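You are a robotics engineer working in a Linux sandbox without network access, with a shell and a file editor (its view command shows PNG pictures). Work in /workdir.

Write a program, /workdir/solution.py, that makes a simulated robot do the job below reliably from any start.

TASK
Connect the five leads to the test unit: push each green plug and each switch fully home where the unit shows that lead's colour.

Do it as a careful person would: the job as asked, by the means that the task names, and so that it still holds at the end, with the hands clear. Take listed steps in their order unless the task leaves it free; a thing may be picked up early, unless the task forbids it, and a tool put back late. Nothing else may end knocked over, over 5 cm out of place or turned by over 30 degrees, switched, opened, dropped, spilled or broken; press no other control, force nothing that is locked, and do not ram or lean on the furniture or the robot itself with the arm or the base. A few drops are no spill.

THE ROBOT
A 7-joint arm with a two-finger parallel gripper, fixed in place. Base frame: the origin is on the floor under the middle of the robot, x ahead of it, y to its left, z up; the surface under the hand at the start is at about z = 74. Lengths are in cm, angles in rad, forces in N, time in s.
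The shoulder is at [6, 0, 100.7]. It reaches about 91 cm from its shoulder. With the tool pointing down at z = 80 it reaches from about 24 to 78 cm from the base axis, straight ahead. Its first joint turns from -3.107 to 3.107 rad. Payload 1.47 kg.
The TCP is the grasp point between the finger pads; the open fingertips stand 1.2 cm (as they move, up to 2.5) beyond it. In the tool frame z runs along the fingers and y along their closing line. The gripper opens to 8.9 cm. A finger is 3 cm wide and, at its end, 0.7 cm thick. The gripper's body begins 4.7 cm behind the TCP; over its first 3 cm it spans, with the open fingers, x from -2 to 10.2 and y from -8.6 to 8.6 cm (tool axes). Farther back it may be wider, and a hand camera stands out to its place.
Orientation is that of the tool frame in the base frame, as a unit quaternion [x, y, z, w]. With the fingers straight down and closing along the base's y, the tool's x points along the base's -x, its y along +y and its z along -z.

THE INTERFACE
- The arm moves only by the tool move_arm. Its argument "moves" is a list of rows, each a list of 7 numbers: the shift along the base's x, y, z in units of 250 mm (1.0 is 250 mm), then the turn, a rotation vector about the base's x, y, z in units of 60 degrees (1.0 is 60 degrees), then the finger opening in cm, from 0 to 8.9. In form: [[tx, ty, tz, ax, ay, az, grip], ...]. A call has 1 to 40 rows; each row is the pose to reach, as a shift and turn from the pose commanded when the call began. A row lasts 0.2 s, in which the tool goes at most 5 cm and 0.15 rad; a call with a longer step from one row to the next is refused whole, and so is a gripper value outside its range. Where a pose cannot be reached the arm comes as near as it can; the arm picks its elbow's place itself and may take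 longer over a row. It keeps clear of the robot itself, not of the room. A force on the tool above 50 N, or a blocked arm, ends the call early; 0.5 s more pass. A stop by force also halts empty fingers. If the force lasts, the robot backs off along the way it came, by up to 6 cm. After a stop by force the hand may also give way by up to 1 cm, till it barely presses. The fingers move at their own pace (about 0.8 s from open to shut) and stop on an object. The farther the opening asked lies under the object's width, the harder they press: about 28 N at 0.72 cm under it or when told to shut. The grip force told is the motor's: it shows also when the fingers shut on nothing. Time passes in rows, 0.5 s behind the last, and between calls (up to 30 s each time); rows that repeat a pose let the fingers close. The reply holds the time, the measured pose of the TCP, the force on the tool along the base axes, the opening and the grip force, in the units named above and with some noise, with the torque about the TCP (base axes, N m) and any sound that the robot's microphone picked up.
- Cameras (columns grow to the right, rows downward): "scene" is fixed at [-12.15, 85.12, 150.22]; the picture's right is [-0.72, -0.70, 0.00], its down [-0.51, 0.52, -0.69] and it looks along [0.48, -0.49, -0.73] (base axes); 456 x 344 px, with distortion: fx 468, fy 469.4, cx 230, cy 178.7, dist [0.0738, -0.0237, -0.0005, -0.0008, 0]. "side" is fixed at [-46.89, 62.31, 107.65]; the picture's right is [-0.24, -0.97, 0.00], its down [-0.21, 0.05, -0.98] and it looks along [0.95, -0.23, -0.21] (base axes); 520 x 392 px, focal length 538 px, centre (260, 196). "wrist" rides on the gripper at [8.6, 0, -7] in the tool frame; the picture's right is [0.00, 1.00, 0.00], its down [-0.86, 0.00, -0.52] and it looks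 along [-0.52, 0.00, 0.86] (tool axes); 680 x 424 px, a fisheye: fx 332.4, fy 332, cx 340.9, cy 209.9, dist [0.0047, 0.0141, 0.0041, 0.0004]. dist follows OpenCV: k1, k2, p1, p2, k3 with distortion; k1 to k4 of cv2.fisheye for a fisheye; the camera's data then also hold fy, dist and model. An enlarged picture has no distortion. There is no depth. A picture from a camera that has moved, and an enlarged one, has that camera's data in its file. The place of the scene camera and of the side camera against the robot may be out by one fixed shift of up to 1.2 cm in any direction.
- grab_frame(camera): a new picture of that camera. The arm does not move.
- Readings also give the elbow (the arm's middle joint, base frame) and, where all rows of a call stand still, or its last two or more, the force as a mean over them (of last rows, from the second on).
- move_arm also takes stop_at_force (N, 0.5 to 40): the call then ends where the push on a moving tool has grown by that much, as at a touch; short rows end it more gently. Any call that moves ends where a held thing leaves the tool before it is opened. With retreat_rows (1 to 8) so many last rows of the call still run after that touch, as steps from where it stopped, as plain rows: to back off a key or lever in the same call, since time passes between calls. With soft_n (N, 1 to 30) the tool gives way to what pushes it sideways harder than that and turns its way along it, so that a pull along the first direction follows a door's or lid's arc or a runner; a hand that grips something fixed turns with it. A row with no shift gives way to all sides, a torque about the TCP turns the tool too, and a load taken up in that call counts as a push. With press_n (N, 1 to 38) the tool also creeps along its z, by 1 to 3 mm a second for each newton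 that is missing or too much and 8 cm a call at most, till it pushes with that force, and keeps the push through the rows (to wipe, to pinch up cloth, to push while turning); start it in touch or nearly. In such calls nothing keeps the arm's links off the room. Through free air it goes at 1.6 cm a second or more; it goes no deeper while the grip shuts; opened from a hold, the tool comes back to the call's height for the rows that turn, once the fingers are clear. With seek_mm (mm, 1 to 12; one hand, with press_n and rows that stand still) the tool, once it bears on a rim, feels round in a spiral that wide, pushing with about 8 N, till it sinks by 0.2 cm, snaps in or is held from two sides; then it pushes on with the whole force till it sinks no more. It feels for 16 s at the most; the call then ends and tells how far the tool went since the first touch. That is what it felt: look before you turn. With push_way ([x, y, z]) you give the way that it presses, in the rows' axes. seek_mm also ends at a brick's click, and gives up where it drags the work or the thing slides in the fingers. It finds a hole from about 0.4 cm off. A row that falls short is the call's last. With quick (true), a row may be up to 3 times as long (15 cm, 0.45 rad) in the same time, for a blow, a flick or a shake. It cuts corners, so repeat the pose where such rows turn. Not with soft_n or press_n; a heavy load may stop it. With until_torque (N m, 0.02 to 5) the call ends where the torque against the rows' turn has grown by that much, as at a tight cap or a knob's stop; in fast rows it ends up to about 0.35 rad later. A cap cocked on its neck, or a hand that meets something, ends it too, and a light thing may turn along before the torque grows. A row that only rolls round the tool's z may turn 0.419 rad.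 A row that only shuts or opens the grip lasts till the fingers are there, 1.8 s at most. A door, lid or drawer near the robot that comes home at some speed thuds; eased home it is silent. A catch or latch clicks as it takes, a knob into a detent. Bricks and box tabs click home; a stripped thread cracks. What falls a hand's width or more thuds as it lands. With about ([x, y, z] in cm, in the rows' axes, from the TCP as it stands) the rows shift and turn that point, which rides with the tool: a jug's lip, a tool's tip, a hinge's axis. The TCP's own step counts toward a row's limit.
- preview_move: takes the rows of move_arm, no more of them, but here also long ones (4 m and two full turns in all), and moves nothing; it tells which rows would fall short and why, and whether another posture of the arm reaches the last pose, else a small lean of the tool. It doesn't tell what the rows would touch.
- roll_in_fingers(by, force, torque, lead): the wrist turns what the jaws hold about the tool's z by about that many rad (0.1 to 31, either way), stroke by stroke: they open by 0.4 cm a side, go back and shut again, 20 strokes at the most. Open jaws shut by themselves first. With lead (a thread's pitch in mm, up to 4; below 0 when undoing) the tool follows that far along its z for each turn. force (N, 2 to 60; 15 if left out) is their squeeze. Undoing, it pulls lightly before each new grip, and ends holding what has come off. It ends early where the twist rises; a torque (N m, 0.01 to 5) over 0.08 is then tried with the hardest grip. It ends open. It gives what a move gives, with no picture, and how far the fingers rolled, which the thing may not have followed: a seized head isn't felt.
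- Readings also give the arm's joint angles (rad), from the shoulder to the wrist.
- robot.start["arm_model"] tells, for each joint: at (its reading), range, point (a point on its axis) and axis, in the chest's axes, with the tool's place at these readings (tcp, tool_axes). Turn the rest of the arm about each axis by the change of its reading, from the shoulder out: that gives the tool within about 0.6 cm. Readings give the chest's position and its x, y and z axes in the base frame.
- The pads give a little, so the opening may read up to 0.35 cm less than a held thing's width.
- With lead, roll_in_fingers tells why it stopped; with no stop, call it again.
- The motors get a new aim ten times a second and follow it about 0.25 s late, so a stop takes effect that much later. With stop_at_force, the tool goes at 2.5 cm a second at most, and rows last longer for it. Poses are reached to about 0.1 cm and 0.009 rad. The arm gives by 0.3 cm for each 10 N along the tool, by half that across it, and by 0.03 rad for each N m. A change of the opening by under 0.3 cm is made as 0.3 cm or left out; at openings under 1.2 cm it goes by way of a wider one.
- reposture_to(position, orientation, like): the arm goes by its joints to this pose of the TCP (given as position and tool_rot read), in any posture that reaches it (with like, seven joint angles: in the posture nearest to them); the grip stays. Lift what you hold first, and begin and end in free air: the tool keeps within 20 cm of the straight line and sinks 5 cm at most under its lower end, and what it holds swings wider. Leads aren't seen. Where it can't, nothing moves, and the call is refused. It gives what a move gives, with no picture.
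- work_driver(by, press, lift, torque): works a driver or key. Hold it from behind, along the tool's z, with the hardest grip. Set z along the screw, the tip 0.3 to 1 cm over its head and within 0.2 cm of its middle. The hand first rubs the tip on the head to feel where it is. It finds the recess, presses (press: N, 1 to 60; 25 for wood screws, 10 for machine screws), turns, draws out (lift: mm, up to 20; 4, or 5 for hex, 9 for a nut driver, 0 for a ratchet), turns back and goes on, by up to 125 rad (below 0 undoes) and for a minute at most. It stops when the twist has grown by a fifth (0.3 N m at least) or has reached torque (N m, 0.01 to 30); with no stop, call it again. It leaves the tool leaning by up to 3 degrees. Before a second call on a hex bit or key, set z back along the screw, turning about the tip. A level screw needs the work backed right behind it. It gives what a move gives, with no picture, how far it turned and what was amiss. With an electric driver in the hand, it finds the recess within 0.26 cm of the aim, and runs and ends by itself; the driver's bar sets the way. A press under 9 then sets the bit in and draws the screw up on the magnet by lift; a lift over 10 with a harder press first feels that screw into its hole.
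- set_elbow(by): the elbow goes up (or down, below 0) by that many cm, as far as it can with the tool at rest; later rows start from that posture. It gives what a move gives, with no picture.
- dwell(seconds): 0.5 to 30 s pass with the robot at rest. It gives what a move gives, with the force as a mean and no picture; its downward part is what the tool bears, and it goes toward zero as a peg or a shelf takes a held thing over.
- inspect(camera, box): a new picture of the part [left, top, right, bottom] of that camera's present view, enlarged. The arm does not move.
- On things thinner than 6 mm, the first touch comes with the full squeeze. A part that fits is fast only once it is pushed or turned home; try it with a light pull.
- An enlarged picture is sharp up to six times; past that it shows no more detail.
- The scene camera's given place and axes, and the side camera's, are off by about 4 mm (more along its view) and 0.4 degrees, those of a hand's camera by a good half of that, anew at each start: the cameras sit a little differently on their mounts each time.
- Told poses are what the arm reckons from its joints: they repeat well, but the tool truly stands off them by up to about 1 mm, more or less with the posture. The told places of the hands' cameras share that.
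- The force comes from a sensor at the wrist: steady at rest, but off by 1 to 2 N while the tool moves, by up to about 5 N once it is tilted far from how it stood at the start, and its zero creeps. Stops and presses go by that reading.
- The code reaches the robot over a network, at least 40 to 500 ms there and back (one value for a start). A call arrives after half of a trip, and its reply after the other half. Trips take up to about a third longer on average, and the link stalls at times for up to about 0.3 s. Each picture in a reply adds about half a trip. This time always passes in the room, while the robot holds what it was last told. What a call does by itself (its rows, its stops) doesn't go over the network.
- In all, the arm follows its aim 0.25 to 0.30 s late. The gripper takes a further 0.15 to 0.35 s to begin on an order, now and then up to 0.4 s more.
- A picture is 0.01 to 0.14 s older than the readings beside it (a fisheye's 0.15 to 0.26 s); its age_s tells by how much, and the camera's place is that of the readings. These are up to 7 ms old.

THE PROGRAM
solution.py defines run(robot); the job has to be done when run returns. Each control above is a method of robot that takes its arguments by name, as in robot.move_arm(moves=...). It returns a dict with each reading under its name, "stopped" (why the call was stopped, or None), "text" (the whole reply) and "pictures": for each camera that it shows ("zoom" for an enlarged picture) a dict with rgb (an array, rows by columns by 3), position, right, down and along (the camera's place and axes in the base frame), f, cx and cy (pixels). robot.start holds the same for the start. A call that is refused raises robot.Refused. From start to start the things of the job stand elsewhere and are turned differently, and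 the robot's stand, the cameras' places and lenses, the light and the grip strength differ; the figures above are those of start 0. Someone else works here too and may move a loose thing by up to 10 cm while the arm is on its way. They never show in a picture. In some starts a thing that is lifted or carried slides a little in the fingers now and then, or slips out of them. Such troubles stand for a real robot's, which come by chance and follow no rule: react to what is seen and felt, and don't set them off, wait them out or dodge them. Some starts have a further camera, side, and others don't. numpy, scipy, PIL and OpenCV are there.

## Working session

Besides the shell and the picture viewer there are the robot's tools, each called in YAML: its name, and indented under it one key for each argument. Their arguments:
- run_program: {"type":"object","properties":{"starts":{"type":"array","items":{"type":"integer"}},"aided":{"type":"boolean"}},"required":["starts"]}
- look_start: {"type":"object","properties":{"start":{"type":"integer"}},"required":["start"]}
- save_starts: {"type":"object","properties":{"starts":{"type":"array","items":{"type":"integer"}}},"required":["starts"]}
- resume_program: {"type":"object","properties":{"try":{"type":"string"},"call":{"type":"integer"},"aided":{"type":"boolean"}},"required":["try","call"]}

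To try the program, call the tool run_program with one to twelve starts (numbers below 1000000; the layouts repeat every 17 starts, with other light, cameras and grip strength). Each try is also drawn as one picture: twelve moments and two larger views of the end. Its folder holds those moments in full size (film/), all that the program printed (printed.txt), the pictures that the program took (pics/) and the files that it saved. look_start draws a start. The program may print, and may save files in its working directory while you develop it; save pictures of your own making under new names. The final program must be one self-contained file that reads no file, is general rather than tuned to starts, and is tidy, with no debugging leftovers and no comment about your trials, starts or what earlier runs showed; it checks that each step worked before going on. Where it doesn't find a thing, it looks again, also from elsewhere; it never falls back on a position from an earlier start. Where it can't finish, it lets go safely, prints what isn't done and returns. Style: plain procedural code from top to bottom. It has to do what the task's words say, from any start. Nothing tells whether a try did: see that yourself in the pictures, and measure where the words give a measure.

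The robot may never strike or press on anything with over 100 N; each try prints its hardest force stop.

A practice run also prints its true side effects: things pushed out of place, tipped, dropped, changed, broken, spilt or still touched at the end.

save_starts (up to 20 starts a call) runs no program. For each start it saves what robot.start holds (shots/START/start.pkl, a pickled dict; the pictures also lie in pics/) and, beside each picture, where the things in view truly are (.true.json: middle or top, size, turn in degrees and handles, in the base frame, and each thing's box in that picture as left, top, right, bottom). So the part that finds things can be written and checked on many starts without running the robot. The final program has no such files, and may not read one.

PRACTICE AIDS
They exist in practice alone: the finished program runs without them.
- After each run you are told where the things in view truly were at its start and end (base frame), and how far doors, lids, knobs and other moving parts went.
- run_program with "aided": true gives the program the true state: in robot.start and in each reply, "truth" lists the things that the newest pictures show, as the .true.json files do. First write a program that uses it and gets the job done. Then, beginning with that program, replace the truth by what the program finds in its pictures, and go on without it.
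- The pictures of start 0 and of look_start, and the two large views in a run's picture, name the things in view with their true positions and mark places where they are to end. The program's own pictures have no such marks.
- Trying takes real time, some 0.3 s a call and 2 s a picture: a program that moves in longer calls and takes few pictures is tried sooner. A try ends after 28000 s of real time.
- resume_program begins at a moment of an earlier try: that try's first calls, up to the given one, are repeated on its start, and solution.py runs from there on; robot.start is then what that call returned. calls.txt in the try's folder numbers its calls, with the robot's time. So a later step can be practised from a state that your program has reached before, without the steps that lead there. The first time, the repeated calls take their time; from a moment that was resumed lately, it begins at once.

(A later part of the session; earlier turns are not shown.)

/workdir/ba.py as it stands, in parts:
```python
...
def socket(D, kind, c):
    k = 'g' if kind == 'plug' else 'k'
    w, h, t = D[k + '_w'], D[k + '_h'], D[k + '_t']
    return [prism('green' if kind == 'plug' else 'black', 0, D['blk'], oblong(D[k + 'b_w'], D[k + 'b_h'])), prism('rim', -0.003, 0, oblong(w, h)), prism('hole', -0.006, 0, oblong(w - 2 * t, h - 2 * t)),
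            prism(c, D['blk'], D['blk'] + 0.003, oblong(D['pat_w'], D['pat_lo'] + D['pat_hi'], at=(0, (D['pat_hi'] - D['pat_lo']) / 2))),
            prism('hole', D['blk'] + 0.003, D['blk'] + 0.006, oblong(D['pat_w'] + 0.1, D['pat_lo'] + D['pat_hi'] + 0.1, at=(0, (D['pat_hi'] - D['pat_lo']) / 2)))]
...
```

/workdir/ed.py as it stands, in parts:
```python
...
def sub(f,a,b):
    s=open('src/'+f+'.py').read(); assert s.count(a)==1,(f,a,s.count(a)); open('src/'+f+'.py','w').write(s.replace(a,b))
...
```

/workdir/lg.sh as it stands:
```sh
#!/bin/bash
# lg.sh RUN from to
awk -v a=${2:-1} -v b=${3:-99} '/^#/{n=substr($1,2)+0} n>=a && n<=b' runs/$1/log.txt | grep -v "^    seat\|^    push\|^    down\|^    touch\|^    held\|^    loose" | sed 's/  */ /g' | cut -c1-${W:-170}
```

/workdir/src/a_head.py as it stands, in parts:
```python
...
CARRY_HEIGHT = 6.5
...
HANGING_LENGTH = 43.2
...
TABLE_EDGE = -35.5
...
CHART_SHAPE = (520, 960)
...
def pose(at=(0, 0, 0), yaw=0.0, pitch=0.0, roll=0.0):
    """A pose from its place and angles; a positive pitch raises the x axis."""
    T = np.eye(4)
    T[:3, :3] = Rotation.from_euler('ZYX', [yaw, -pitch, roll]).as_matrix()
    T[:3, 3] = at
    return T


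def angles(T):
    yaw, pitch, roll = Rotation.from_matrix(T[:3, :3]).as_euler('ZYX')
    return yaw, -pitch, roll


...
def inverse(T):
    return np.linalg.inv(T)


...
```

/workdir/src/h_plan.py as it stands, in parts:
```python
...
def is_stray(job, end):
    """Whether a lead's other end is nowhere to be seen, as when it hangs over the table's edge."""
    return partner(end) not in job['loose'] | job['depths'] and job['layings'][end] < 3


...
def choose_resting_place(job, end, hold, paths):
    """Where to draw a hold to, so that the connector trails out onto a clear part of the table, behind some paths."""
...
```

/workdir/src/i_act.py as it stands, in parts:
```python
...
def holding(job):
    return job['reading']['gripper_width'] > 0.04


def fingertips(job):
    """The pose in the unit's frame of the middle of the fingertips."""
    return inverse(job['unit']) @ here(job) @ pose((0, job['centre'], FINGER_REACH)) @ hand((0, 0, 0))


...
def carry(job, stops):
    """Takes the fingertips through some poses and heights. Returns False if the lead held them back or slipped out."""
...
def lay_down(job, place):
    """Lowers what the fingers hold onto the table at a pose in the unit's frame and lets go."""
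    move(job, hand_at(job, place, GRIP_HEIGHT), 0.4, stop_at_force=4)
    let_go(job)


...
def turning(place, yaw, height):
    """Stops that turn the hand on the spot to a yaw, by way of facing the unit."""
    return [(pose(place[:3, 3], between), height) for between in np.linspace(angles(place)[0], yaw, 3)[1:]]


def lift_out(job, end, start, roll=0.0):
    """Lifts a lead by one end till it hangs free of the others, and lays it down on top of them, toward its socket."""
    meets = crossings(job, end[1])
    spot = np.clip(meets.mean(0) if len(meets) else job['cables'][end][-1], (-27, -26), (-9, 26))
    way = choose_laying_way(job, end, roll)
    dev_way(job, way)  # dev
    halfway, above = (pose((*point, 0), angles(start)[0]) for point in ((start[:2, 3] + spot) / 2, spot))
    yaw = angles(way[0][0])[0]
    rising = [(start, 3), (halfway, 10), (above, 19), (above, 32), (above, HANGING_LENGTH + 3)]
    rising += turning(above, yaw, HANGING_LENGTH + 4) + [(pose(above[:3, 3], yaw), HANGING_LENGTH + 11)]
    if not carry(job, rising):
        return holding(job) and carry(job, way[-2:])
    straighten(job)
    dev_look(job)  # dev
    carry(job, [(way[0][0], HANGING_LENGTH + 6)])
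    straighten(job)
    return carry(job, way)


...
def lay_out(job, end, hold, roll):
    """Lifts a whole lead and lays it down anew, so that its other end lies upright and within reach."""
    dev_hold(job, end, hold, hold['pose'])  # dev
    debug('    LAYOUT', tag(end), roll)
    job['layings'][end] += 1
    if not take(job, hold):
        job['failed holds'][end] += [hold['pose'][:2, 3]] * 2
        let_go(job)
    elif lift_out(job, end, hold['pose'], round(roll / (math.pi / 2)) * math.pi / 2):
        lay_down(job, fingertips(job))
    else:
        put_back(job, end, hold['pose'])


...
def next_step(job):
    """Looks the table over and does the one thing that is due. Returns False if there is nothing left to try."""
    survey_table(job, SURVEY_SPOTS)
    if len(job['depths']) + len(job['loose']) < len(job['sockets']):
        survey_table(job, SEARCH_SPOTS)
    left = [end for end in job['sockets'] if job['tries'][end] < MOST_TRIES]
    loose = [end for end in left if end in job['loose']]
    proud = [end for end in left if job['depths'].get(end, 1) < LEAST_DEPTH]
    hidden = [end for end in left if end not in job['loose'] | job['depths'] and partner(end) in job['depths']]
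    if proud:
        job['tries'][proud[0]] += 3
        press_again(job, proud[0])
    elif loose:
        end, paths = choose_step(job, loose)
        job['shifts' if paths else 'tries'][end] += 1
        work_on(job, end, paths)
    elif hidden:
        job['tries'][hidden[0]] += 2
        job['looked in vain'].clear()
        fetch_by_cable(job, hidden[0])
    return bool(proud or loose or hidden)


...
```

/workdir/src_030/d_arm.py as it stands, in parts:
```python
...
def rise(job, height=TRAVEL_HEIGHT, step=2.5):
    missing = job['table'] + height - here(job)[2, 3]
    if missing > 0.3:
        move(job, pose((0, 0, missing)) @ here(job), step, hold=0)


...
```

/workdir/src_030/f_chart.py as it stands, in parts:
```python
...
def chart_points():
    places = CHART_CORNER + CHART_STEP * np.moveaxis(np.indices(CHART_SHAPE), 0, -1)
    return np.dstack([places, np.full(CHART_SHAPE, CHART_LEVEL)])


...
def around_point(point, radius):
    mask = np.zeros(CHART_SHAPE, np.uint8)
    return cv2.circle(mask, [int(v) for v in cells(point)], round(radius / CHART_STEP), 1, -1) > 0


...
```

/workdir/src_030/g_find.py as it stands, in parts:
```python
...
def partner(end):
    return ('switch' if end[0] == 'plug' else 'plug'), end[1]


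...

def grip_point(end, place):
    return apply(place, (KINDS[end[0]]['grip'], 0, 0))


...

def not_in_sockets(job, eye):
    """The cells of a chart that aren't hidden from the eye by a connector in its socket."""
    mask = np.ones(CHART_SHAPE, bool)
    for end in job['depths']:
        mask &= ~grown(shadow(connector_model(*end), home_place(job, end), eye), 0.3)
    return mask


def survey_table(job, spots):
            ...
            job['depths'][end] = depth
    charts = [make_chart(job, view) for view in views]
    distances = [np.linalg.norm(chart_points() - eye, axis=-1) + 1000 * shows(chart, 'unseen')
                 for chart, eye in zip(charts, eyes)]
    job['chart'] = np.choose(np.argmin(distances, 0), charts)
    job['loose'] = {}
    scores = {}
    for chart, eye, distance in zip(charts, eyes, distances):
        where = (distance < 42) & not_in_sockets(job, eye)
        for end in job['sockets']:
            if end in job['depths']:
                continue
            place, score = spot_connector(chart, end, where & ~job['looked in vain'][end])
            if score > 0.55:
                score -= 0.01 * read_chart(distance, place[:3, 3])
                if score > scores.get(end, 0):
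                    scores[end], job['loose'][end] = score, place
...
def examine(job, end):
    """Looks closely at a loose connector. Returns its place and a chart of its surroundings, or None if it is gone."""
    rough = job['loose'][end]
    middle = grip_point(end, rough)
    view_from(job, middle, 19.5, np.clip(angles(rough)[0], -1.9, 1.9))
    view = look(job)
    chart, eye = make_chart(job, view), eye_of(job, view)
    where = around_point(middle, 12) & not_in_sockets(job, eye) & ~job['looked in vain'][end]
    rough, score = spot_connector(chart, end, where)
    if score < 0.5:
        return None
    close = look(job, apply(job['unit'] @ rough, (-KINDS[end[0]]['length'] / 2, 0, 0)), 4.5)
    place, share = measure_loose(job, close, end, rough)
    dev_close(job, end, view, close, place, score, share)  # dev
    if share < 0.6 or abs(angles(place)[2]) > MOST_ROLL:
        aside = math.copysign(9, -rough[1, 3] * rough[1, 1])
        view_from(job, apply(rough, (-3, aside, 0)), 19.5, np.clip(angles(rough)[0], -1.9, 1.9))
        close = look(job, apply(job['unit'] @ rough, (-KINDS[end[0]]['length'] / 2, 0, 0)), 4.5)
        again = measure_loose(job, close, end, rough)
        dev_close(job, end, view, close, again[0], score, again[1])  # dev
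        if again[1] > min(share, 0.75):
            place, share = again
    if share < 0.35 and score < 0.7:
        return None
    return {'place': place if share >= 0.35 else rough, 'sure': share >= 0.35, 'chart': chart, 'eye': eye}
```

View /workdir/runs/031_start129/film.png

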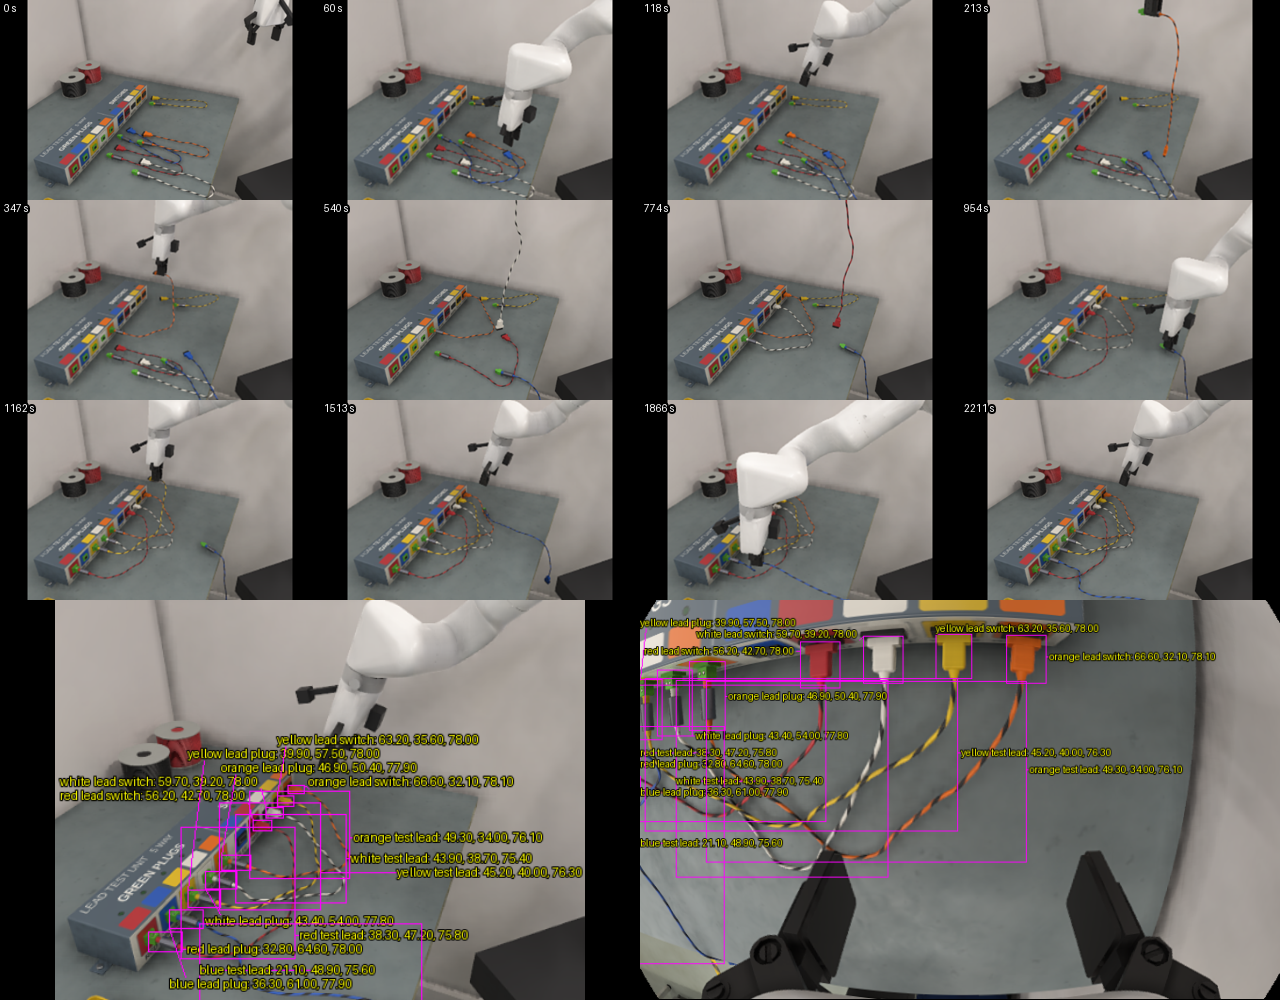

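```bash
cd /workdir && grep "^#\|loose" runs/031_start129/log.txt | sed 's/ in:.*| lost/ lost/' | paste - - | grep -o "^#[0-9]* call [0-9]*\|B[ps]([^)]*)" | tr '\n' ' ' | sed 's/#/\n#/g'; echo; W=150 ./lg.sh 031_start129 10 35 | grep -v "straighten\|order\|^#"; sed -n '/^def make_chart/,$p' src/f_chart.py
```

```text
#1 call 14 
#2 call 31 Bp(-27 10 -22° 0.72) Bs(-41 22 68° 0.32) 
#3 call 92 Bp(-30 10 -15° 0.36) Bs(-37 -8 -90° 0.18) 
#4 call 138 Bp(-30 11 -22° 0.34) Bs(-37 -8 -90° 0.16) 
#5 call 195 Bp(-34 -3 -38° 0.35) Bs(-37 -8 -90° 0.18) 
#6 call 240 Bp(-34 -3 -8° 0.35) Bs(-37 -8 -90° 0.21) 
#7 call 265 Bp(-34 -3 -22° 0.42) Bs(-37 -8 -90° 0.17) 
#8 call 323 Bp(-34 -3 -22° 0.46) Bs(-37 -8 -90° 0.17) 
#9 call 370 Bp(-34 -3 -22° 0.44) Bs(-37 -8 -90° 0.15) 
#10 call 393 Bp(-35 -4 0° 0.60) Bs(-37 -8 -90° 0.18) 
#11 call 418 Bp(-30 12 -75° 0.64) 
#12 call 435 Bp(-30 12 -75° 0.71) Bs(-41 22 68° 0.32) 
#13 call 443 Bp(-30 12 -75° 0.64) Bs(-37 -8 -90° 0.16) 
#14 call 468 Bp(-31 12 -68° 0.64) 
#15 call 485 Bp(-31 12 -60° 0.71) Bs(-40 22 75° 0.34) 
#16 call 514 Bp(-12 -18 -53° 0.73) Bs(-37 -8 -90° 0.26) 
#17 call 539 Bp(-13 -19 -53° 0.72) Bs(-37 -8 -75° 0.23) 
#18 call 547 Bp(-13 -19 -53° 0.72) 
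#19 call 564 Bp(-13 -18 -53° 0.72) 
#20 call 587 Bp(-13 -19 -53° 0.74) Bs(-37 -8 -83° 0.18) 
#21 call 610 Bp(-23 -16 -45° 0.62) Bs(-37 -9 -90° 0.29) 
#22 call 659 
#23 call 676 
#24 call 701 Bs(-37 -8 -90° 0.18) 
#25 call 709 
#26 call 725 Bs(-41 22 68° 0.32) 
#27 call 733 
#28 call 750 Bs(-40 24 -15° 0.28) 
#29 call 759 
#30 call 775 Bs(-40 18 -15° 0.28) 
#31 call 799 
#32 call 815 Bs(-38 20 -105° 0.29) 
#33 call 838 
#34 call 855 Bs(-40 22 75° 0.33) 
#35 call 863 Bs(-37 -9 -90° 0.19) 
 Bp score 1.0 share 0.96 [-33.69 -3.81 -2.96] [-22.03 8.01 60.19]
 Bp score 1.0 share 0.85 [-33.72 -3.86 -3.08] [-24.39 1.61 72.71]
 DRAW Bp call 399 behind 4.1 clutter 0.0 to [-29.89 12.8 ] -104.6
 grip 1282.0 [-34.29 -3.64 -1.16] F [0.2, 0.3, -0.7] w 1.41 
 Bp score 1.0 share 1.0 [-30.18 12.12 -3.09] [-73.08 0.1 24.51]
 Bp score 1.0 share 0.97 [-30.21 12.14 -3.13] [-73.04 -0.44 24.27]
 DRAW Bp call 449 behind 3.6 clutter 0.0 to [-30.21 12.14] -73.04
 grip 1380.7 [-30.26 12.29 -1.1 ] F [0.2, 0.1, -1.3] w 1.41 
 leaning 1388.9 [-28.74 12.77 -0.71] F [2.5, 0.2, -1.0] w 1.41 
 Bp score 0.97 share 1.0 [-30.86 12.29 -3.06] [-63.18 -0.12 30.55]
 Bp score 0.97 share 0.84 [-30.85 12.29 -3.03] [ -62.99 -0.8 -163.18]
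 DRAW Bp call 490 behind 3.6 clutter 0.0 to [-30.85 12.29] -62.99
 LAYOUT Bp -2.85
 grip 1457.7 [-30.87 12.47 -1.13] F [0.4, 0.5, -1.2] w 1.41 
 LIFT (-20 13 77°) (-21 2 94°) (-18 -9 51°) (-15 -14 -0°) (-12 -18 -52°)
 !! stopped 1479.1 [-27.08 18.15 36.92] F [0.2, 0.3, -3.9] w 1.41 13: the force on the tool changed by as 
 Bp score 1.0 share 0.97 [-12.11 -18.22 -3.11] [-53.34 -3.79 -0.13]
 CONNECT Bp call 518 behind 3.6 clutter 0.0
 !! 526 stopped in row 3: the held thing left the tool; the commanded pose is now the measured one
 grip 1542.7 [-12.13 -18.05 -0.85] F [0.8, 1.3, 0.1] w 1.37 3: the held thing left the tool; the com
 LIFT (-20 -13 103°) (-21 -2 86°) (-18 9 69°) (-15 14 60°) (-12 18 52°)
 !! stopped 1546.9 [-12.98 -17.63 2.36] F [1.3, 0.6, -1.8] w 1.41 4: the force on the tool changed by as m
 !! stopped 1548.4 [-12.87 -17.18 2.59] F [4.1, 0.9, -1.9] w 1.37 2: the force on the tool changed by as m
 Bp score 1.0 share 0.99 [-12.89 -18.59 -3.14] [-53.56 -3.67 -0.09]
 DRAW Bp call 567 behind 3.6 clutter 0.0 to [-12.89 -18.58] -53.56
 LAYOUT Bp -0.0
 grip 1628.8 [-12.97 -18.47 -0.99] F [1.0, 0.3, -0.6] w 1.41 
 LIFT (-20 -13 103°) (-21 -2 86°) (-18 9 69°) (-15 14 60°) (-12 18 52°)
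 !! stopped 1632.8 [-13.33 -18.28 2.02] F [0.7, 23.5, -1.3] w 1.44 3: the force on the tool changed by as m
 !! stopped 1634.2 [-13.27 -17.91 2.11] F [3.3, 1.3, -1.7] w 1.41 2: the force on the tool changed by as m
 Bp score 1.0 share 1.0 [-13.43 -18.88 -3.12] [-53.04 -3.63 -0.14]
 DRAW Bp call 590 behind 11.1 clutter 0.0 to [-29.11 -12.58] -13.0
 grip 1677.9 [-19.47 -14.8 -1.43] F [0.4, 0.2, -1.2] w 0.27 
 Bp score 1.0 share 1.0 [-23. -16.07 -3.2 ] [-51.08 -2.52 -0.13]
 CONNECT Bp call 613 behind 3.6 clutter 0.0
 grip 1724.3 [-23.03 -15.96 -1.17] F [0.3, -0.2, -1.2] w 1.41 
 LIFT (-20 -13 103°) (-21 -2 86°) (-18 9 69°) (-15 14 60°) (-12 18 52°)
 !! stopped 1745.5 [-27.16 -11.67 37.16] F [0.2, -0.7, -4.8] w 1.41 13: the force on the tool changed by as 
 grip 1857.4 [-20.29 12.99 -1.42] F [0.5, 0.3, -1.5] w 0.27 
 DRAW Bs call 687 behind 22.1 clutter 0.0 to [-20.17 13.07] 13.84
 Bs score 0.52 share 0.37 [-38.96 17.53 -0.98] [-147.88 -54.66 -29.6 ]
 Bs score 0.52 share 0.28 [-38.72 16.33 -1.24] [-162.63 -50.56 -45.59]
 DRAW Bs call 781 behind 3.45 clutter 0.0 to [-29.43 23.51] -147.88
 grip 2054.6 [-38.59 17.72 0.65] F [0.0, 0.5, -1.8] w 0.0 
 Bs score 0.52 share 0.45 [-39.07 17.96 -1.05] [-155.01 -50.86 -37.76]
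 Bs score 0.52 share 0.17 [-37.77 18.04 -1.42] [-148.48 -31.74 40.34]
 DRAW Bs call 821 behind 3.45 clutter 0.2 to [-29.8 22.27] -155.01
 grip 2146.0 [-38.73 18.12 0.64] F [0.1, 0.5, -1.8] w 0.0 
def make_chart(job, view):
    """For each cell, the index in SHADES of what the picture shows there."""
    pixels = project(view, apply(job['unit'], chart_points()))
    eye = eye_of(job, view)
    tool = inverse(job['unit']) @ view['pose'] @ inverse(job['camera'] @ job['mount'])
    seen = in_picture(view, pixels) & ~shadow([UNIT_BODY], np.eye(4), eye) & ~shadow(OPEN_FINGERS, tool, eye)
    rgb = balance(sample(view['rgb'], pixels), table_colour(job, view))
    rgb[~seen] = PAINT['table']
    looks = cv2.GaussianBlur(features(rgb), (0, 0), 0.6)
    around = features(cv2.medianBlur(np.clip(rgb, 0, 255).astype(np.uint8), 45))
    lighter = looks[..., 0] - around[..., 0]
    chart = np.full(CHART_SHAPE, SHADES.index('table'), np.uint8)
    chart[lighter < -0.15] = SHADES.index('dark')
    chart[lighter > 0.06] = SHADES.index('white')
    names = ('red', 'orange', 'yellow', 'blue', 'green')
    hue = looks[..., 1:] - features(PAINT['table'])[1:]
    coloured = np.linalg.norm(hue, axis=-1) > 0.2
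    chart[coloured] = np.array([SHADES.index(name) for name in names])[nearest_hue(looks[coloured], names)]
    large_things = coloured & (np.linalg.norm(around[..., 1:] - features(PAINT['table'])[1:], axis=-1) > 0.3)
    chart[~seen | grown(cv2.erode(large_things.astype(np.uint8), disc(1.3)), 2.7)] = SHADES.index('unseen')
    return chart


def patch(xs, ys):
    """Points that fill a rectangle and its mirror image."""
    x, y = np.meshgrid(*(np.linspace(*span, 2 + int((span[1] - span[0]) / 0.3)) for span in (xs, ys)))
    return np.c_[np.r_[x.flat, x.flat], np.r_[y.flat, -y.ravel()]]


def turned(points, yaw):
    """Points in the plane, turned by each of some angles."""
    c, s = np.cos(yaw)[..., None], np.sin(yaw)[..., None]
    return np.stack([c * points[:, 0] - s * points[:, 1], s * points[:, 0] + c * points[:, 1]], -1)


def cell_places(mask, every=2):
    return CHART_CORNER + CHART_STEP * every * np.argwhere(mask[::every, ::every])


def shows(chart, *shades):
    return np.isin(chart, [SHADES.index(shade) for shade in shades])


def likeness(chart, end, seeds, anchor, yaws):
    """How much a chart looks like a connector (0 to 1) with its anchor at each of some seeds and yaws."""
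    lead = shows(chart, end[1])
    if end[0] == 'plug':
        core = shows(chart, 'green')
        marks = [(core, patch((-0.9, -0.2), (0.1, 0.35)), 1),
                 (core, patch((-1.75, -1.0), (0.45, 0.5)), 0.5),
                 (lead, patch((-2.55, -2.15), (0.05, 0.25)), 2),
                 (lead, patch((-6.1, -5.7), (0.0, 0.15)), 1.5),
                 (shows(chart, 'white', 'dark', 'table'), patch((-5.1, -3.1), (0.1, 0.4)), 0.5)]
        beside = patch((0.4, 0.5), (0.1, 0.4))
    else:
        core = lead
        marks = [(shows(chart, 'dark'), patch((-0.6, -0.25), (0.15, 0.8)), 1),
                 (lead, patch((-1.35, -1.0), (0.6, 1.05)), 1.5),
                 (lead, patch((-3.2, -1.2), (0.15, 0.65)), 2),
                 (lead, patch((-4.1, -3.5), (0.0, 0.12)), 0.5)]
        beside = np.vstack([patch((-4.6, -2.2), (1.3, 1.4)), patch((-5.2, -4.0), (0.7, 0.9)),
                            patch((-0.4, -0.1), (0.2, 1.0))])

    def share(mask, points):
        return read_chart(mask, seeds[:, None, None] + turned(points - (anchor, 0), yaws)).mean(-1)

    score = np.average([share(mask, points) for mask, points, _ in marks], 0, [weight for _, _, weight in marks])
    return score - 0.6 * share(core, beside)


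def spot_connector(chart, end, where):
    """The pose in the unit's frame at which a chart looks most like a connector, and how much.

    All plugs have the same green head, so one that suits another lead's colour better is marked down.
    """
    kind, colour = end
    core, anchor = (shows(chart, 'green'), -0.9) if kind == 'plug' else (shows(chart, colour), -1.9)
    seeds = cell_places((cv2.blur(core.astype(np.float32), (9, 9)) > 0.55) & where)
    if not len(seeds):
        return None, 0.0
    yaws = np.arange(48) * 2 * np.pi / 48
    score = likeness(chart, end, seeds, anchor, yaws)
    if kind == 'plug':
        rivals = np.max([likeness(chart, (kind, other), seeds, anchor, yaws).max(1)
                         for other in COLOURS if other != colour], 0)
        near = np.linalg.norm(seeds[:, None] - seeds, axis=2) < 0.7
        score -= np.maximum((near * rivals).max(1) - (near * score.max(1)).max(1), 0)[:, None]
    seed, k = np.unravel_index(np.argmax(score), score.shape)
    return pose((*seeds[seed], KINDS[kind]['lying'] - SOCKET_HEIGHT), yaws[k]) @ pose((-anchor, 0, 0)), score[seed, k]


def around_point(point, radius):
    mask = np.zeros(CHART_SHAPE, np.uint8)
    return cv2.circle(mask, [int(v) for v in cells(point)], round(radius / CHART_STEP), 1, -1) > 0


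def along_line(points, radius):
    mask = np.zeros(CHART_SHAPE, np.uint8)
    return grown(cv2.polylines(mask, [np.round(cells(points)).astype(np.int32)], False, 1), radius)


def trace_cable(chart, colour, tail, steps):
    """Follows a lead's cable backward from a connector's tail. Returns points 0.5 cm apart."""
    worth = shows(chart, colour) + 0.3 * shows(chart, 'dark') + 0.15 * shows(chart, *COLOURS)
    worth = cv2.GaussianBlur(worth.astype(np.float32), (0, 0), 1.5)
    bends = np.linspace(-0.36, 0.36, 7)
    paths, headings, scores = tail[None, None, :2, 3], np.array([angles(tail)[0] + math.pi]), np.zeros(1)
    for _ in range(steps):
        parent = np.repeat(np.arange(len(paths)), len(bends))
        headings = (headings[:, None] + bends).ravel()
        points = paths[parent, -1] + 0.5 * np.c_[np.cos(headings), np.sin(headings)]
        scores = (scores[:, None] - 2.0 * bends ** 2).ravel() + read_chart(worth, points)
        order = np.argsort(-scores)
        _, first = np.unique(np.round(np.c_[points, headings][order] / 0.12), axis=0, return_index=True)
        keep = order[np.sort(first)[:150]]
        paths = np.concatenate([paths[parent[keep]], points[keep, None]], 1)
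        headings, scores = headings[keep], scores[keep]
    return paths[0]
```

```bash
cd /workdir && cat > fix6.py <<'E'
from ed import *
sub('g_find', '''def not_in_sockets(job, eye):
    """The cells of a chart that aren't hidden from the eye by a connector in its socket."""
    mask = np.ones(CHART_SHAPE, bool)
''', '''def open_table(job, eye):
    """The cells of a chart that lie on the table and aren't hidden from the eye by a connector in its socket."""
    mask = chart_points()[..., 0] > TABLE_EDGE - 0.5
''')
sub('g_find', "(distance < 42) & not_in_sockets(job, eye)", "(distance < 42) & open_table(job, eye)")
sub('g_find', "around_point(middle, 12) & not_in_sockets(job, eye)", "around_point(middle, 12) & open_table(job, eye)")
sub('g_find', "if again[1] > min(share, 0.75):", "if again[1] > min(share, 0.9 if end[0] == 'plug' else 0.75):")
sub('g_find', '''def grip_point(end, place):''', '''def missing(job, end):
    return end not in job['loose'] and end not in job['depths']


def grip_point(end, place):''')
sub('h_plan', "return partner(end) not in job['loose'] | job['depths'] and job['layings'][end] < 3", "return missing(job, partner(end)) and job['layings'][end] < 3")
sub('i_act', "if end not in job['loose'] | job['depths'] and partner(end) in job['depths']]", "if missing(job, end) and partner(end) in job['depths']]")
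sub('i_act', '''    """Lifts a lead by one end till it hangs free of the others, and lays it down on top of them, toward its socket."""
''', '''    """Lifts a lead by one end till it hangs free of the others, and lays it down on top of them, toward its socket.

    An end that hangs from the table would hook under its edge, so such a lead is lifted beyond that, beside the base.
    """
''')
sub('i_act', '''    halfway, above = (pose((*point, 0), angles(start)[0]) for point in ((start[:2, 3] + spot) / 2, spot))
    yaw = angles(way[0][0])[0]
    rising = [(start, 3), (halfway, 10), (above, 19), (above, 32), (above, HANGING_LENGTH + 3)]
    rising += turning(above, yaw, HANGING_LENGTH + 4) + [(pose(above[:3, 3], yaw), HANGING_LENGTH + 11)]
    if not carry(job, rising):
        return holding(job) and carry(job, way[-2:])
''', '''    base = inverse(job['unit'])[1, 3]
    hanging = missing(job, partner(end))
    first = np.array([TABLE_EDGE - 3.5, base + math.copysign(26, spot[1] - base)]) if hanging else spot
    halfway, above, over = (pose((*at, 0), angles(start)[0]) for at in ((start[:2, 3] + first) / 2, first, spot))
    yaw = angles(way[0][0])[0]
    rising = [(start, 3), (halfway, 10), (above, 19), (above, 32), (above, HANGING_LENGTH + 3)]
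    rising += turning(over, yaw, HANGING_LENGTH + 4) + [(pose(over[:3, 3], yaw), HANGING_LENGTH + 11)]
    if not carry(job, rising):
        return holding(job) and not hanging and carry(job, way[-2:])
''')
sub('i_act', '''round(roll / (math.pi / 2)) * math.pi / 2):
        lay_down(job, fingertips(job))
''', '''round(roll / (math.pi / 2)) * math.pi / 2):
        carry(job, [(choose_resting_place(job, end, dict(hold, pose=fingertips(job)), []), CARRY_HEIGHT)])
        lay_down(job, fingertips(job))
''')
E
python3 fix6.py && grep -n "missing" src/*.py && sed -i "s/    missing = job\['table'\] + height - here(job)\[2, 3\]/    short = job['table'] + height - here(job)[2, 3]/; s/    if missing > 0.3:/    if short > 0.3:/; s/pose((0, 0, missing))/pose((0, 0, short))/" src/d_arm.py && ./build.sh
```

```text
src/d_arm.py:40:    missing = job['table'] + height - here(job)[2, 3]
src/d_arm.py:41:    if missing > 0.3:
src/d_arm.py:42:        move(job, pose((0, 0, missing)) @ here(job), step, hold=0)
src/g_find.py:15:def missing(job, end):
src/h_plan.py:51:    return missing(job, partner(end)) and job['layings'][end] < 3
src/i_act.py:113:    hanging = missing(job, partner(end))
src/i_act.py:317:    hidden = [end for end in left if missing(job, end) and partner(end) in job['depths']]
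```

resume_program:
  try: "030_start129"
  call: 191
  aided: false

```text
start 129: the program ran to its end; ended at 3384 s after 1253 calls; force stops 0; side effects: pair blue plug on the floor; picture: runs/032_start129/film.png
truly, at the start (base frame, cm): white test lead middle [21.0, 37.9, 74.3]; white lead plug middle [27.9, 48.3, 74.7], turned -46.0 degrees; white lead switch middle [32.2, 45.4, 74.5], turned -45.0 degrees; red test lead middle [31.3, 43.0, 74.3]; red lead plug middle [38.2, 53.7, 74.7], turned -44.0 degrees; red lead switch middle [41.8, 50.9, 74.5], turned -44.0 degrees; orange test lead middle [34.9, 31.3, 74.3]; orange lead plug middle [40.9, 42.3, 74.7], turned -40.0 degrees; orange lead switch middle [45.4, 39.9, 74.5], turned -41.0 degrees; blue test lead middle [36.9, 39.9, 74.4]; blue lead plug middle [46.1, 48.4, 74.7], turned -56.0 degrees; blue lead switch middle [49.5, 44.6, 74.5], turned -60.0 degrees; yellow test lead middle [59.9, 17.3, 74.3]; yellow lead plug middle [63.5, 29.2, 74.7], turned -29.0 degrees; yellow lead switch middle [68.4, 27.7, 74.5], turned -29.0 degrees
truly, at the end (base frame, cm): white test lead middle [44.8, 39.4, 76.4]; white lead plug middle [43.4, 54.0, 78.0], turned -45.0 degrees; white lead switch middle [59.7, 39.2, 78.0], turned -45.0 degrees; red test lead middle [38.2, 47.3, 75.8]; red lead plug middle [32.8, 64.6, 78.0], turned -44.0 degrees; red lead switch middle [56.1, 42.7, 78.0], turned -46.0 degrees; orange test lead middle [49.6, 33.9, 75.7]; orange lead plug middle [46.9, 50.4, 78.0], turned -44.0 degrees; orange lead switch middle [66.8, 32.1, 78.0], turned -45.0 degrees; blue test lead middle [23.2, 12.5, 2.4]; blue lead plug middle [10.6, 17.6, 0.8], turned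 34.0 degrees; yellow test lead middle [45.3, 40.2, 76.0]; yellow lead plug middle [39.9, 57.5, 78.0], turned -45.0 degrees; yellow lead switch middle [63.2, 35.6, 78.0], turned -45.0 degrees
Not pushed home: the blue lead's plug, the blue lead's switch
```

```bash
cd /workdir; ./sm.sh 032; W=170 ./lg.sh 032_start129 1 14 | grep -v "straighten\|order"
```

```text
032 129 [45] 1:lost(Bs) 2:lost(Bs) 2:(Bp s0.91 p-3 r90) 2:(Bp s0.88 p-3 r168) dBp 3:lost(Bs) 4:lost(Bs) 4:(Bp s0.99 p0 r-180) 4:(Bp s0.73 p-0 r-180) dBp dWs dWp Rp dRs Rs 10:(Bp s1.0 p0 r179) 10:(Bp s0.92 p0 r180) dBp 10:!stopped 11:(Bs s0.22 p-32 r-29) 11:(Bs s0.29 p-33 r27) 12:(Bp s0.94 p1 r148) 12:(Bp s0.69 p1 r-58) dBp dBs dWp Yp Ys dWp 18:lost(BpWs) 19:lost(BpWs) 19:(Bs s1.0 p-11 r-90) 19:(Bs s0.86 p-12 r90) dBs 19:!heard: thud 20:lost(BpBsWs) 21:lost(BpBsWs) 21:(Wp s1.0 p3 r26) 21:(Wp s0.93 p2 r25) dWp 22:lost(BpBs) 23:lost(BpBs) dWs 24:lost(BpBs) 25:lost(BpBs) 25:(Wp s1.0 p0 r179) 25:(Wp s0.97 p0 r180) dWp 26:lost(BpBs) 27:lost(BpBs) 27:(Wp s0.98 p-3 r-180) 27:(Wp s0.77 p-3 r-178) dWp 28:lost(BpBs
#1 call 14 t 450 in: Op 0.81 Os 0.79 | lost: ['Bs']
#2 call 31 t 478 in: Op 0.78 Os 0.79 | lost: ['Bs']
 Bp score 0.99 share 0.91 [-26.71 10.21 -3.17] [-24.22 -3.32 89.88]
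 Bp score 0.99 share 0.88 [-26.71 10.24 -3.24] [-24.42 -3.21 168.36]
 DRAW Bp call 37 behind 3.6 clutter 0.0 to [-26.72 10.21] -24.22
 LAYOUT Bp 1.57
 grip 512.4 [-26.81 10.31 -1.11] F [0.4, 0.4, 0.5] w 1.44 
 LIFT (-29 -8 2°) (-28 3 -12°) (-24 13 5°) (-21 18 28°) (-18 22 52°)
#3 call 71 t 610 in: Op 0.80 Os 0.79 | lost: ['Bs']
#4 call 87 t 636 in: Op 0.78 Os 0.80 | lost: ['Bs']
 Bp score 0.98 share 0.99 [-20.72 19.47 -3.29] [ 26.79 0.27 -179.97]
 Bp score 0.98 share 0.73 [-20.66 19.29 -3.25] [ 29.54 -0.31 -179.58]
 DRAW Bp call 92 behind 3.6 clutter 0.0 to [-20.72 19.47] 26.79
 LAYOUT Bp -3.14
 grip 667.9 [-20.85 19.4 -1.07] F [0.8, 0.5, -0.4] w 1.41 
 LIFT (-24 18 100°) (-22 7 104°) (-19 -4 47°) (-17 -9 -11°) (-15 -14 -69°)
#5 call 126 t 761 in: Op 0.80 Os 0.81 | lost: []
 Ws score 0.99 share 0.97 [-17.57 9.83 -3.48] [-6.83 0.8 0.17]
 DRAW Ws call 129 behind 3.45 clutter 0.0 to [-28.44 11.56] -8.91
 grip 783.6 [-17.79 9.89 -1.1 ] F [0.3, 0.5, -0.3] w 1.63 
#6 call 147 t 804 in: Op 0.80 Os 0.79 | lost: []
 Wp score 0.9 share 1.0 [-18.77 15.86 -3.25] [-20.17 -0.16 0.25]
 DRAW Wp call 151 behind 3.6 clutter 0.0 to [-24.41 17.93] -20.17
 grip 830.4 [-18.89 15.88 -1.02] F [0.4, 0.0, 0.1] w 1.41 
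#7 call 170 t 848 in: Op 0.79 Os 0.80 | lost: []
 Rp score 1.0 share 0.99 [-7.5 11.47 -3.27] [ 4.97 -0.09 0.44]
 CONNECT Rp call 173 behind 3.6 clutter 0.0
 grip 872.2 [-7.72 11.43 -1.11] F [0.1, 0.3, -0.1] w 1.41 
 LIFT (-21 -13 80°) (-19 -2 76°) (-16 9 73°) (-14 14 71°) (-12 20 69°)
#8 call 228 t 986 in: Rp 0.86 Op 0.80 Os 0.79 | lost: []
 Rs score 0.95 share 0.96 [-29.73 -7.63 -3.33] [-84.4 -2.97 -0.09]
 DRAW Rs call 231 behind 6.45 clutter 0.0 to [-29.12 2.33] -95.25
 grip 1008.8 [-29.71 -4.42 -1.08] F [0.5, 0.1, -0.8] w 0.0 
#9 call 247 t 1025 in: Rp 0.82 Op 0.79 Os 0.78 | lost: []
 Rs score 0.97 share 0.96 [-29.64 -7.24 -3.48] [-92.45 3.67 -0.78]
 CONNECT Rs call 250 behind 3.45 clutter 0.03
 grip 1050.3 [-29.53 -7.04 -1.05] F [0.9, 0.8, 1.5] w 1.6 
#10 call 292 t 1114 in: Rp 0.83 Op 0.79 Rs 0.80 Os 0.79 | lost: []
 Bp score 1.0 share 1.0 [-15.21 -9.67 -3.27] [-80.82 0.25 179.47]
 Bp score 1.0 share 0.92 [-15.22 -9.67 -3.26] [-80.47 0.16 179.78]
 DRAW Bp call 297 behind 3.6 clutter 0.0 to [-15.22 -9.67] -80.47
 LAYOUT Bp 3.14
 grip 1143.0 [-15.18 -9.54 -1.03] F [0.3, 0.0, 0.0] w 1.41 
 LIFT (-20 -13 -77°) (-21 -2 -94°) (-18 9 -51°) (-15 14 0°) (-12 18 52°)
 !! stopped 1168.5 [-17.15 5.23 41.71] F [1.3, 0.4, -4.1] w 1.41 23: the force on the tool changed by as 
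#11 call 322 t 1207 in: Rp 0.82 Op 0.80 Rs 0.81 Os 0.82 | lost: []
 Bs score 0.58 share 0.22 [-6.62 1.1 -1.35] [-121.23 -31.58 -28.59]
 Bs score 0.58 share 0.29 [-6.48 1.2 -1.37] [-120.86 -33.4 27.22]
#12 call 336 t 1239 in: Rp 0.83 Op 0.81 Rs 0.81 Os 0.80 | lost: []
 Bp score 0.98 share 0.94 [-18.12 11.68 -3.11] [ 41.59 1.3 147.97]
 Bp score 0.98 share 0.69 [-18.12 11.65 -3.05] [ 41.03 0.77 -58.23]
 DRAW Bp call 341 behind 3.6 clutter 0.0 to [-18.12 11.68] 41.59
 LAYOUT Bp 2.58
 grip 1267.3 [-18.3 11.53 -1.05] F [0.3, 0.1, -0.8] w 1.41 
 LIFT (-20 -13 -77°) (-21 -2 -94°) (-18 9 -51°) (-15 14 0°) (-12 18 52°)
#13 call 375 t 1362 in: Rp 0.82 Op 0.79 Rs 0.81 Os 0.81 | lost: []
 Bs score 0.97 share 0.97 [-16.79 -1.15 -3.34] [-133.24 1.1 5.76]
 DRAW Bs call 378 behind 3.45 clutter 0.0 to [-15.22 20.78] -94.08
 grip 1387.2 [-16.64 -1.06 -1.07] F [0.6, 0.1, -0.8] w 1.67 
#14 call 397 t 1414 in: Rp 0.83 Op 0.79 Rs 0.81 Os 0.80 | lost: []
 Wp score 0.74 share 0.95 [-24.39 18.37 -3.27] [-14.93 -0.25 -0.16]
 DRAW Wp call 401 behind 5.6 clutter 0.0 to [-30.03 20.38] -21.76
 grip 1438.8 [-26.42 18.9 -1.05] F [0.5, 0.4, -0.8] w 1.41 
```

View /workdir/runs/032_start129/film.png

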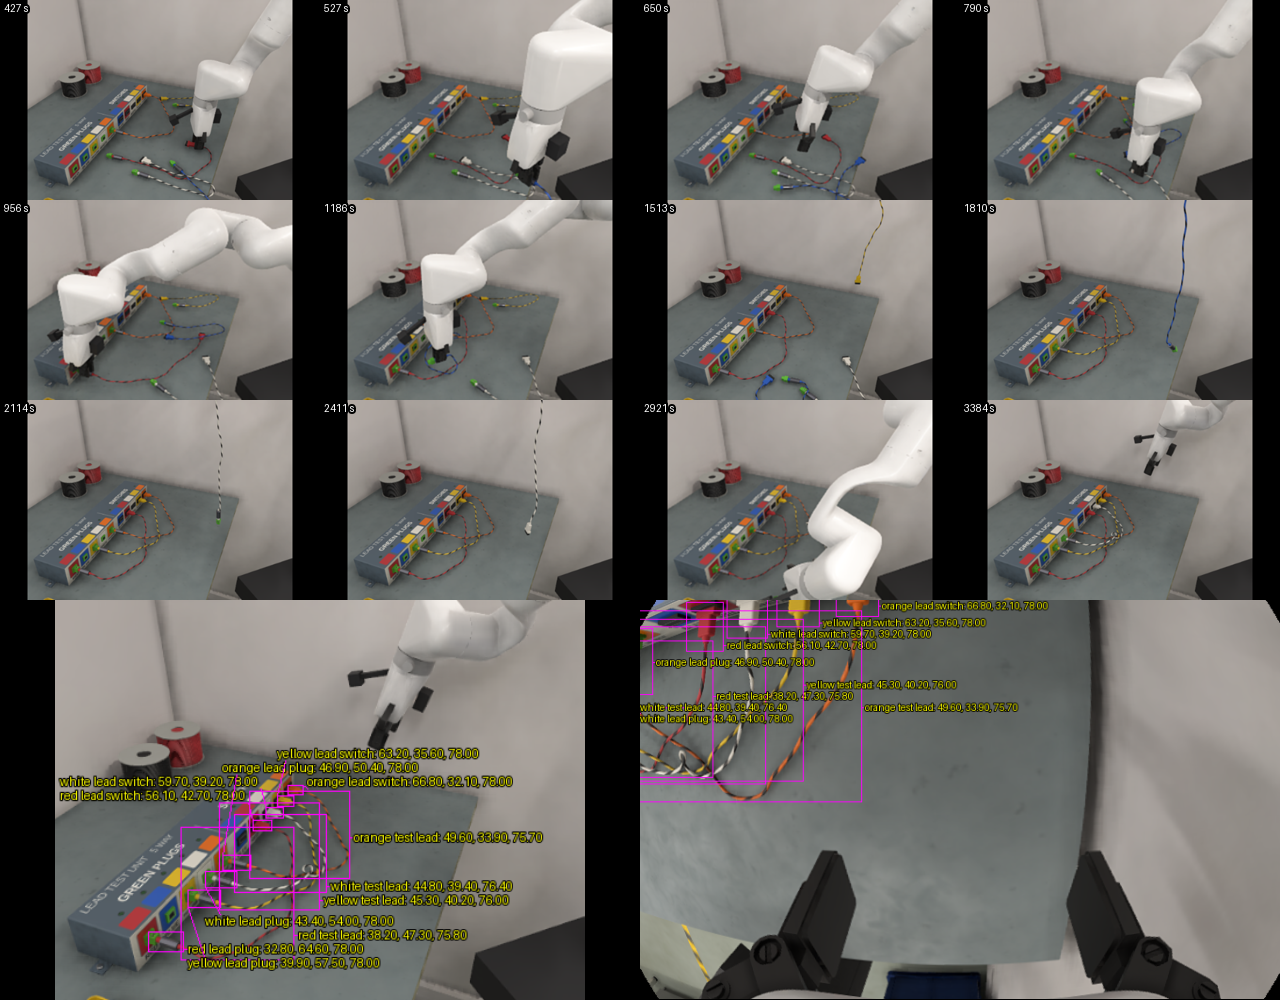

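```bash
cd /workdir && W=150 ./lg.sh 032_start129 15 45 | grep -v "straighten\|order\|^#\| grip " | head -70; ls runs/032_start129/pics | head -12; head -3 runs/032_start129/calls.txt; cat t_v.py | head -30
```

```text
 Yp score 1.0 share 0.99 [-15.79 -26.11 -3.28] [16.51 -0.07 -0.05]
 CONNECT Yp call 423 behind 3.6 clutter 0.0
 LIFT (-20 -18 103°) (-21 -7 86°) (-18 4 69°) (-15 9 60°) (-12 14 52°)
 Ys score 1.0 share 1.0 [-19.06 -15.58 -3.46] [-85.37 0.09 -0.19]
 CONNECT Ys call 481 behind 3.45 clutter 0.0
 Wp score 0.83 share 0.97 [-28.21 19.52 -3.28] [-19.56 -0.18 -0.31]
 DRAW Wp call 528 behind 5.6 clutter 0.0 to [-31.31 24.01] -72.27
 Bs score 0.6 share 1.0 [-16.43 21.43 -2.34] [-120.33 -10.53 -90.48]
 Bs score 0.6 share 0.86 [-16.49 21.45 -2.3 ] [-120.48 -11.81 90.11]
 DRAW Bs call 566 behind 3.45 clutter 0.0 to [-16.43 21.5 ] -122.76
 LAYOUT Bs 1.57
 LIFT (-25 -25 13°) (-25 -14 -10°) (-20 -4 -3°) (-16 0 16°) (-12 4 34°)
 !! 591 heard: thud
 Wp score 0.97 share 1.0 [-33.21 25.5 -3.15] [24.07 2.93 25.91]
 Wp score 0.97 share 0.93 [-33.23 25.5 -3.19] [24.14 2.47 24.91]
 DRAW Wp call 619 behind 3.6 clutter 0.0 to [-33.23 25.5 ] 24.14
 LAYOUT Wp 0.43
 LIFT (-23 -23 103°) (-24 -12 86°) (-21 -1 69°) (-18 4 60°) (-15 8 52°)
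 Ws score 0.99 share 1.0 [-22.54 -23.41 -3.49] [-55.43 0.8 0.23]
 DRAW Ws call 671 behind 3.45 clutter 0.0 to [-22.53 -23.4 ] -56.37
 LAYOUT Ws 0.0
 LIFT (-23 18 -103°) (-24 7 -86°) (-21 -4 -69°) (-18 -9 -60°) (-15 -14 -52°)
 Wp score 0.98 share 1.0 [-19.56 16.6 -3.24] [127.01 0.16 179.47]
 Wp score 0.98 share 0.97 [-19.58 16.58 -3.21] [127.49 0.41 179.7 ]
 DRAW Wp call 726 behind 3.6 clutter 0.0 to [-19.58 16.58] 127.49
 LAYOUT Wp 3.14
 LIFT (-20 -23 -77°) (-21 -12 -94°) (-18 -1 -51°) (-15 4 0°) (-12 8 52°)
 Wp score 0.92 share 0.98 [-19.53 1.96 -3.1 ] [ 35.05 -3.45 -179.77]
 Wp score 0.92 share 0.77 [-19.47 1.87 -3.14] [ 37.3 -2.68 -178.19]
 DRAW Wp call 779 behind 3.6 clutter 0.0 to [-19.53 1.96] 35.05
 LAYOUT Wp -3.14
 LIFT (-23 23 77°) (-24 12 94°) (-21 1 51°) (-18 -4 -0°) (-15 -8 -52°)
 Wp score 0.93 share 1.0 [-27.04 -1.51 -3.23] [ -22.65 0.07 -101.14]
 Wp score 0.93 share 0.96 [-27.01 -1.5 -3.19] [-22.52 0.03 79.84]
 DRAW Wp call 837 behind 3.6 clutter 0.0 to [-27.01 -1.5 ] -22.52
 leaning 2534.2 [-26.44 0.09 -0.72] F [0.8, 1.6, -2.0] w 1.41 
 Ws score 0.99 share 1.0 [-27.48 7.2 -3.37] [59.11 -2.15 0.09]
 DRAW Ws call 877 behind 3.45 clutter 0.0 to [-27.49 7.2 ] 58.17
 LAYOUT Ws 0.0
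 LIFT (-23 18 -103°) (-24 7 -86°) (-21 -4 -69°) (-18 -9 -60°) (-15 -14 -52°)
 Wp score 0.93 share 0.94 [-22.14 27.03 -3.03] [ 79.28 -6.8 -90.05]
 Wp score 0.93 share 0.92 [-22.12 27. -3.03] [79.19 -7.2 90.17]
 DRAW Wp call 934 behind 3.6 clutter 0.0 to [-22.13 26.97] 79.19
 leaning 2753.6 [-23.72 27.14 -0.7 ] F [-1.4, 2.1, -0.7] w 1.41 
 Wp score 0.91 share 0.95 [-22.24 26.99 -3.26] [ 69.77 0.39 -94.35]
 Wp score 0.91 share 0.95 [-22.19 26.99 -3.25] [69.65 -0.06 80.63]
 DRAW Wp call 978 behind 11.1 clutter 0.0 to [-24.56 15.98] 88.08
 Wp score 0.93 share 0.94 [-21.67 23.08 -3.19] [ 52.62 -0.05 -100.47]
 Wp score 0.93 share 0.96 [-21.66 23.07 -3.27] [52.47 0.08 80.71]
 DRAW Wp call 1020 behind 3.6 clutter 0.0 to [-21.66 23.07] 52.47
 leaning 2915.7 [-23. 23.93 -0.67] F [-1.5, 2.2, -0.7] w 1.41 
 Ws score 0.97 share 0.9 [-17.26 -10.21 -2.76] [-55.02 -10.94 -13.99]
 DRAW Ws call 1060 behind 3.45 clutter 0.0 to [-17.3 -10.16] -55.02
 LAYOUT Ws -0.24
 LIFT (-23 18 -103°) (-24 7 -86°) (-21 -4 -69°) (-18 -9 -60°) (-15 -14 -52°)
 Wp score 0.93 share 0.99 [-15.65 18.79 -3.26] [21.66 -0.11 0.41]
 CONNECT Wp call 1114 behind 3.6 clutter 0.0
 LIFT (-23 -23 103°) (-24 -12 86°) (-21 -1 69°) (-18 4 60°) (-15 8 52°)
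 Ws score 0.97 share 0.97 [-24.28 -19.27 -3.05] [-100.52 -11.05 -0.23]
 CONNECT Ws call 1195 behind 3.45 clutter 0.0
1011_wrist.json
1011_wrist.png
1013_wrist.json
1013_wrist.png
1015_wrist.json
1015_wrist.png
1017_wrist.json
1017_wrist.png
1019_wrist.json
1019_wrist.png
1021_wrist.json
1021_wrist.png
1 5.2 s move_arm
2 7.0 s reposture_to
3 8.8 s move_arm
exec(open('dev.py').read())
run=sys.argv[1]
unit,sockets,out=pickle.load(open(run+'/out.pkl','rb'))
ims=[]
for o in out:
    if o[0]=='close':
        im=cv2.resize(o[-1]['rgb'],(400,400),interpolation=cv2.INTER_AREA)
        cv2.putText(im,o[1]+' '+o[2],(4,14),0,0.5,(255,255,0),1); ims.append(im)
while len(ims)%4: ims.append(ims[0]*0)
cv2.imwrite('tmp/a.png',np.vstack([np.hstack(ims[i:i+4]) for i in range(0,len(ims),4)])[...,::-1])
```

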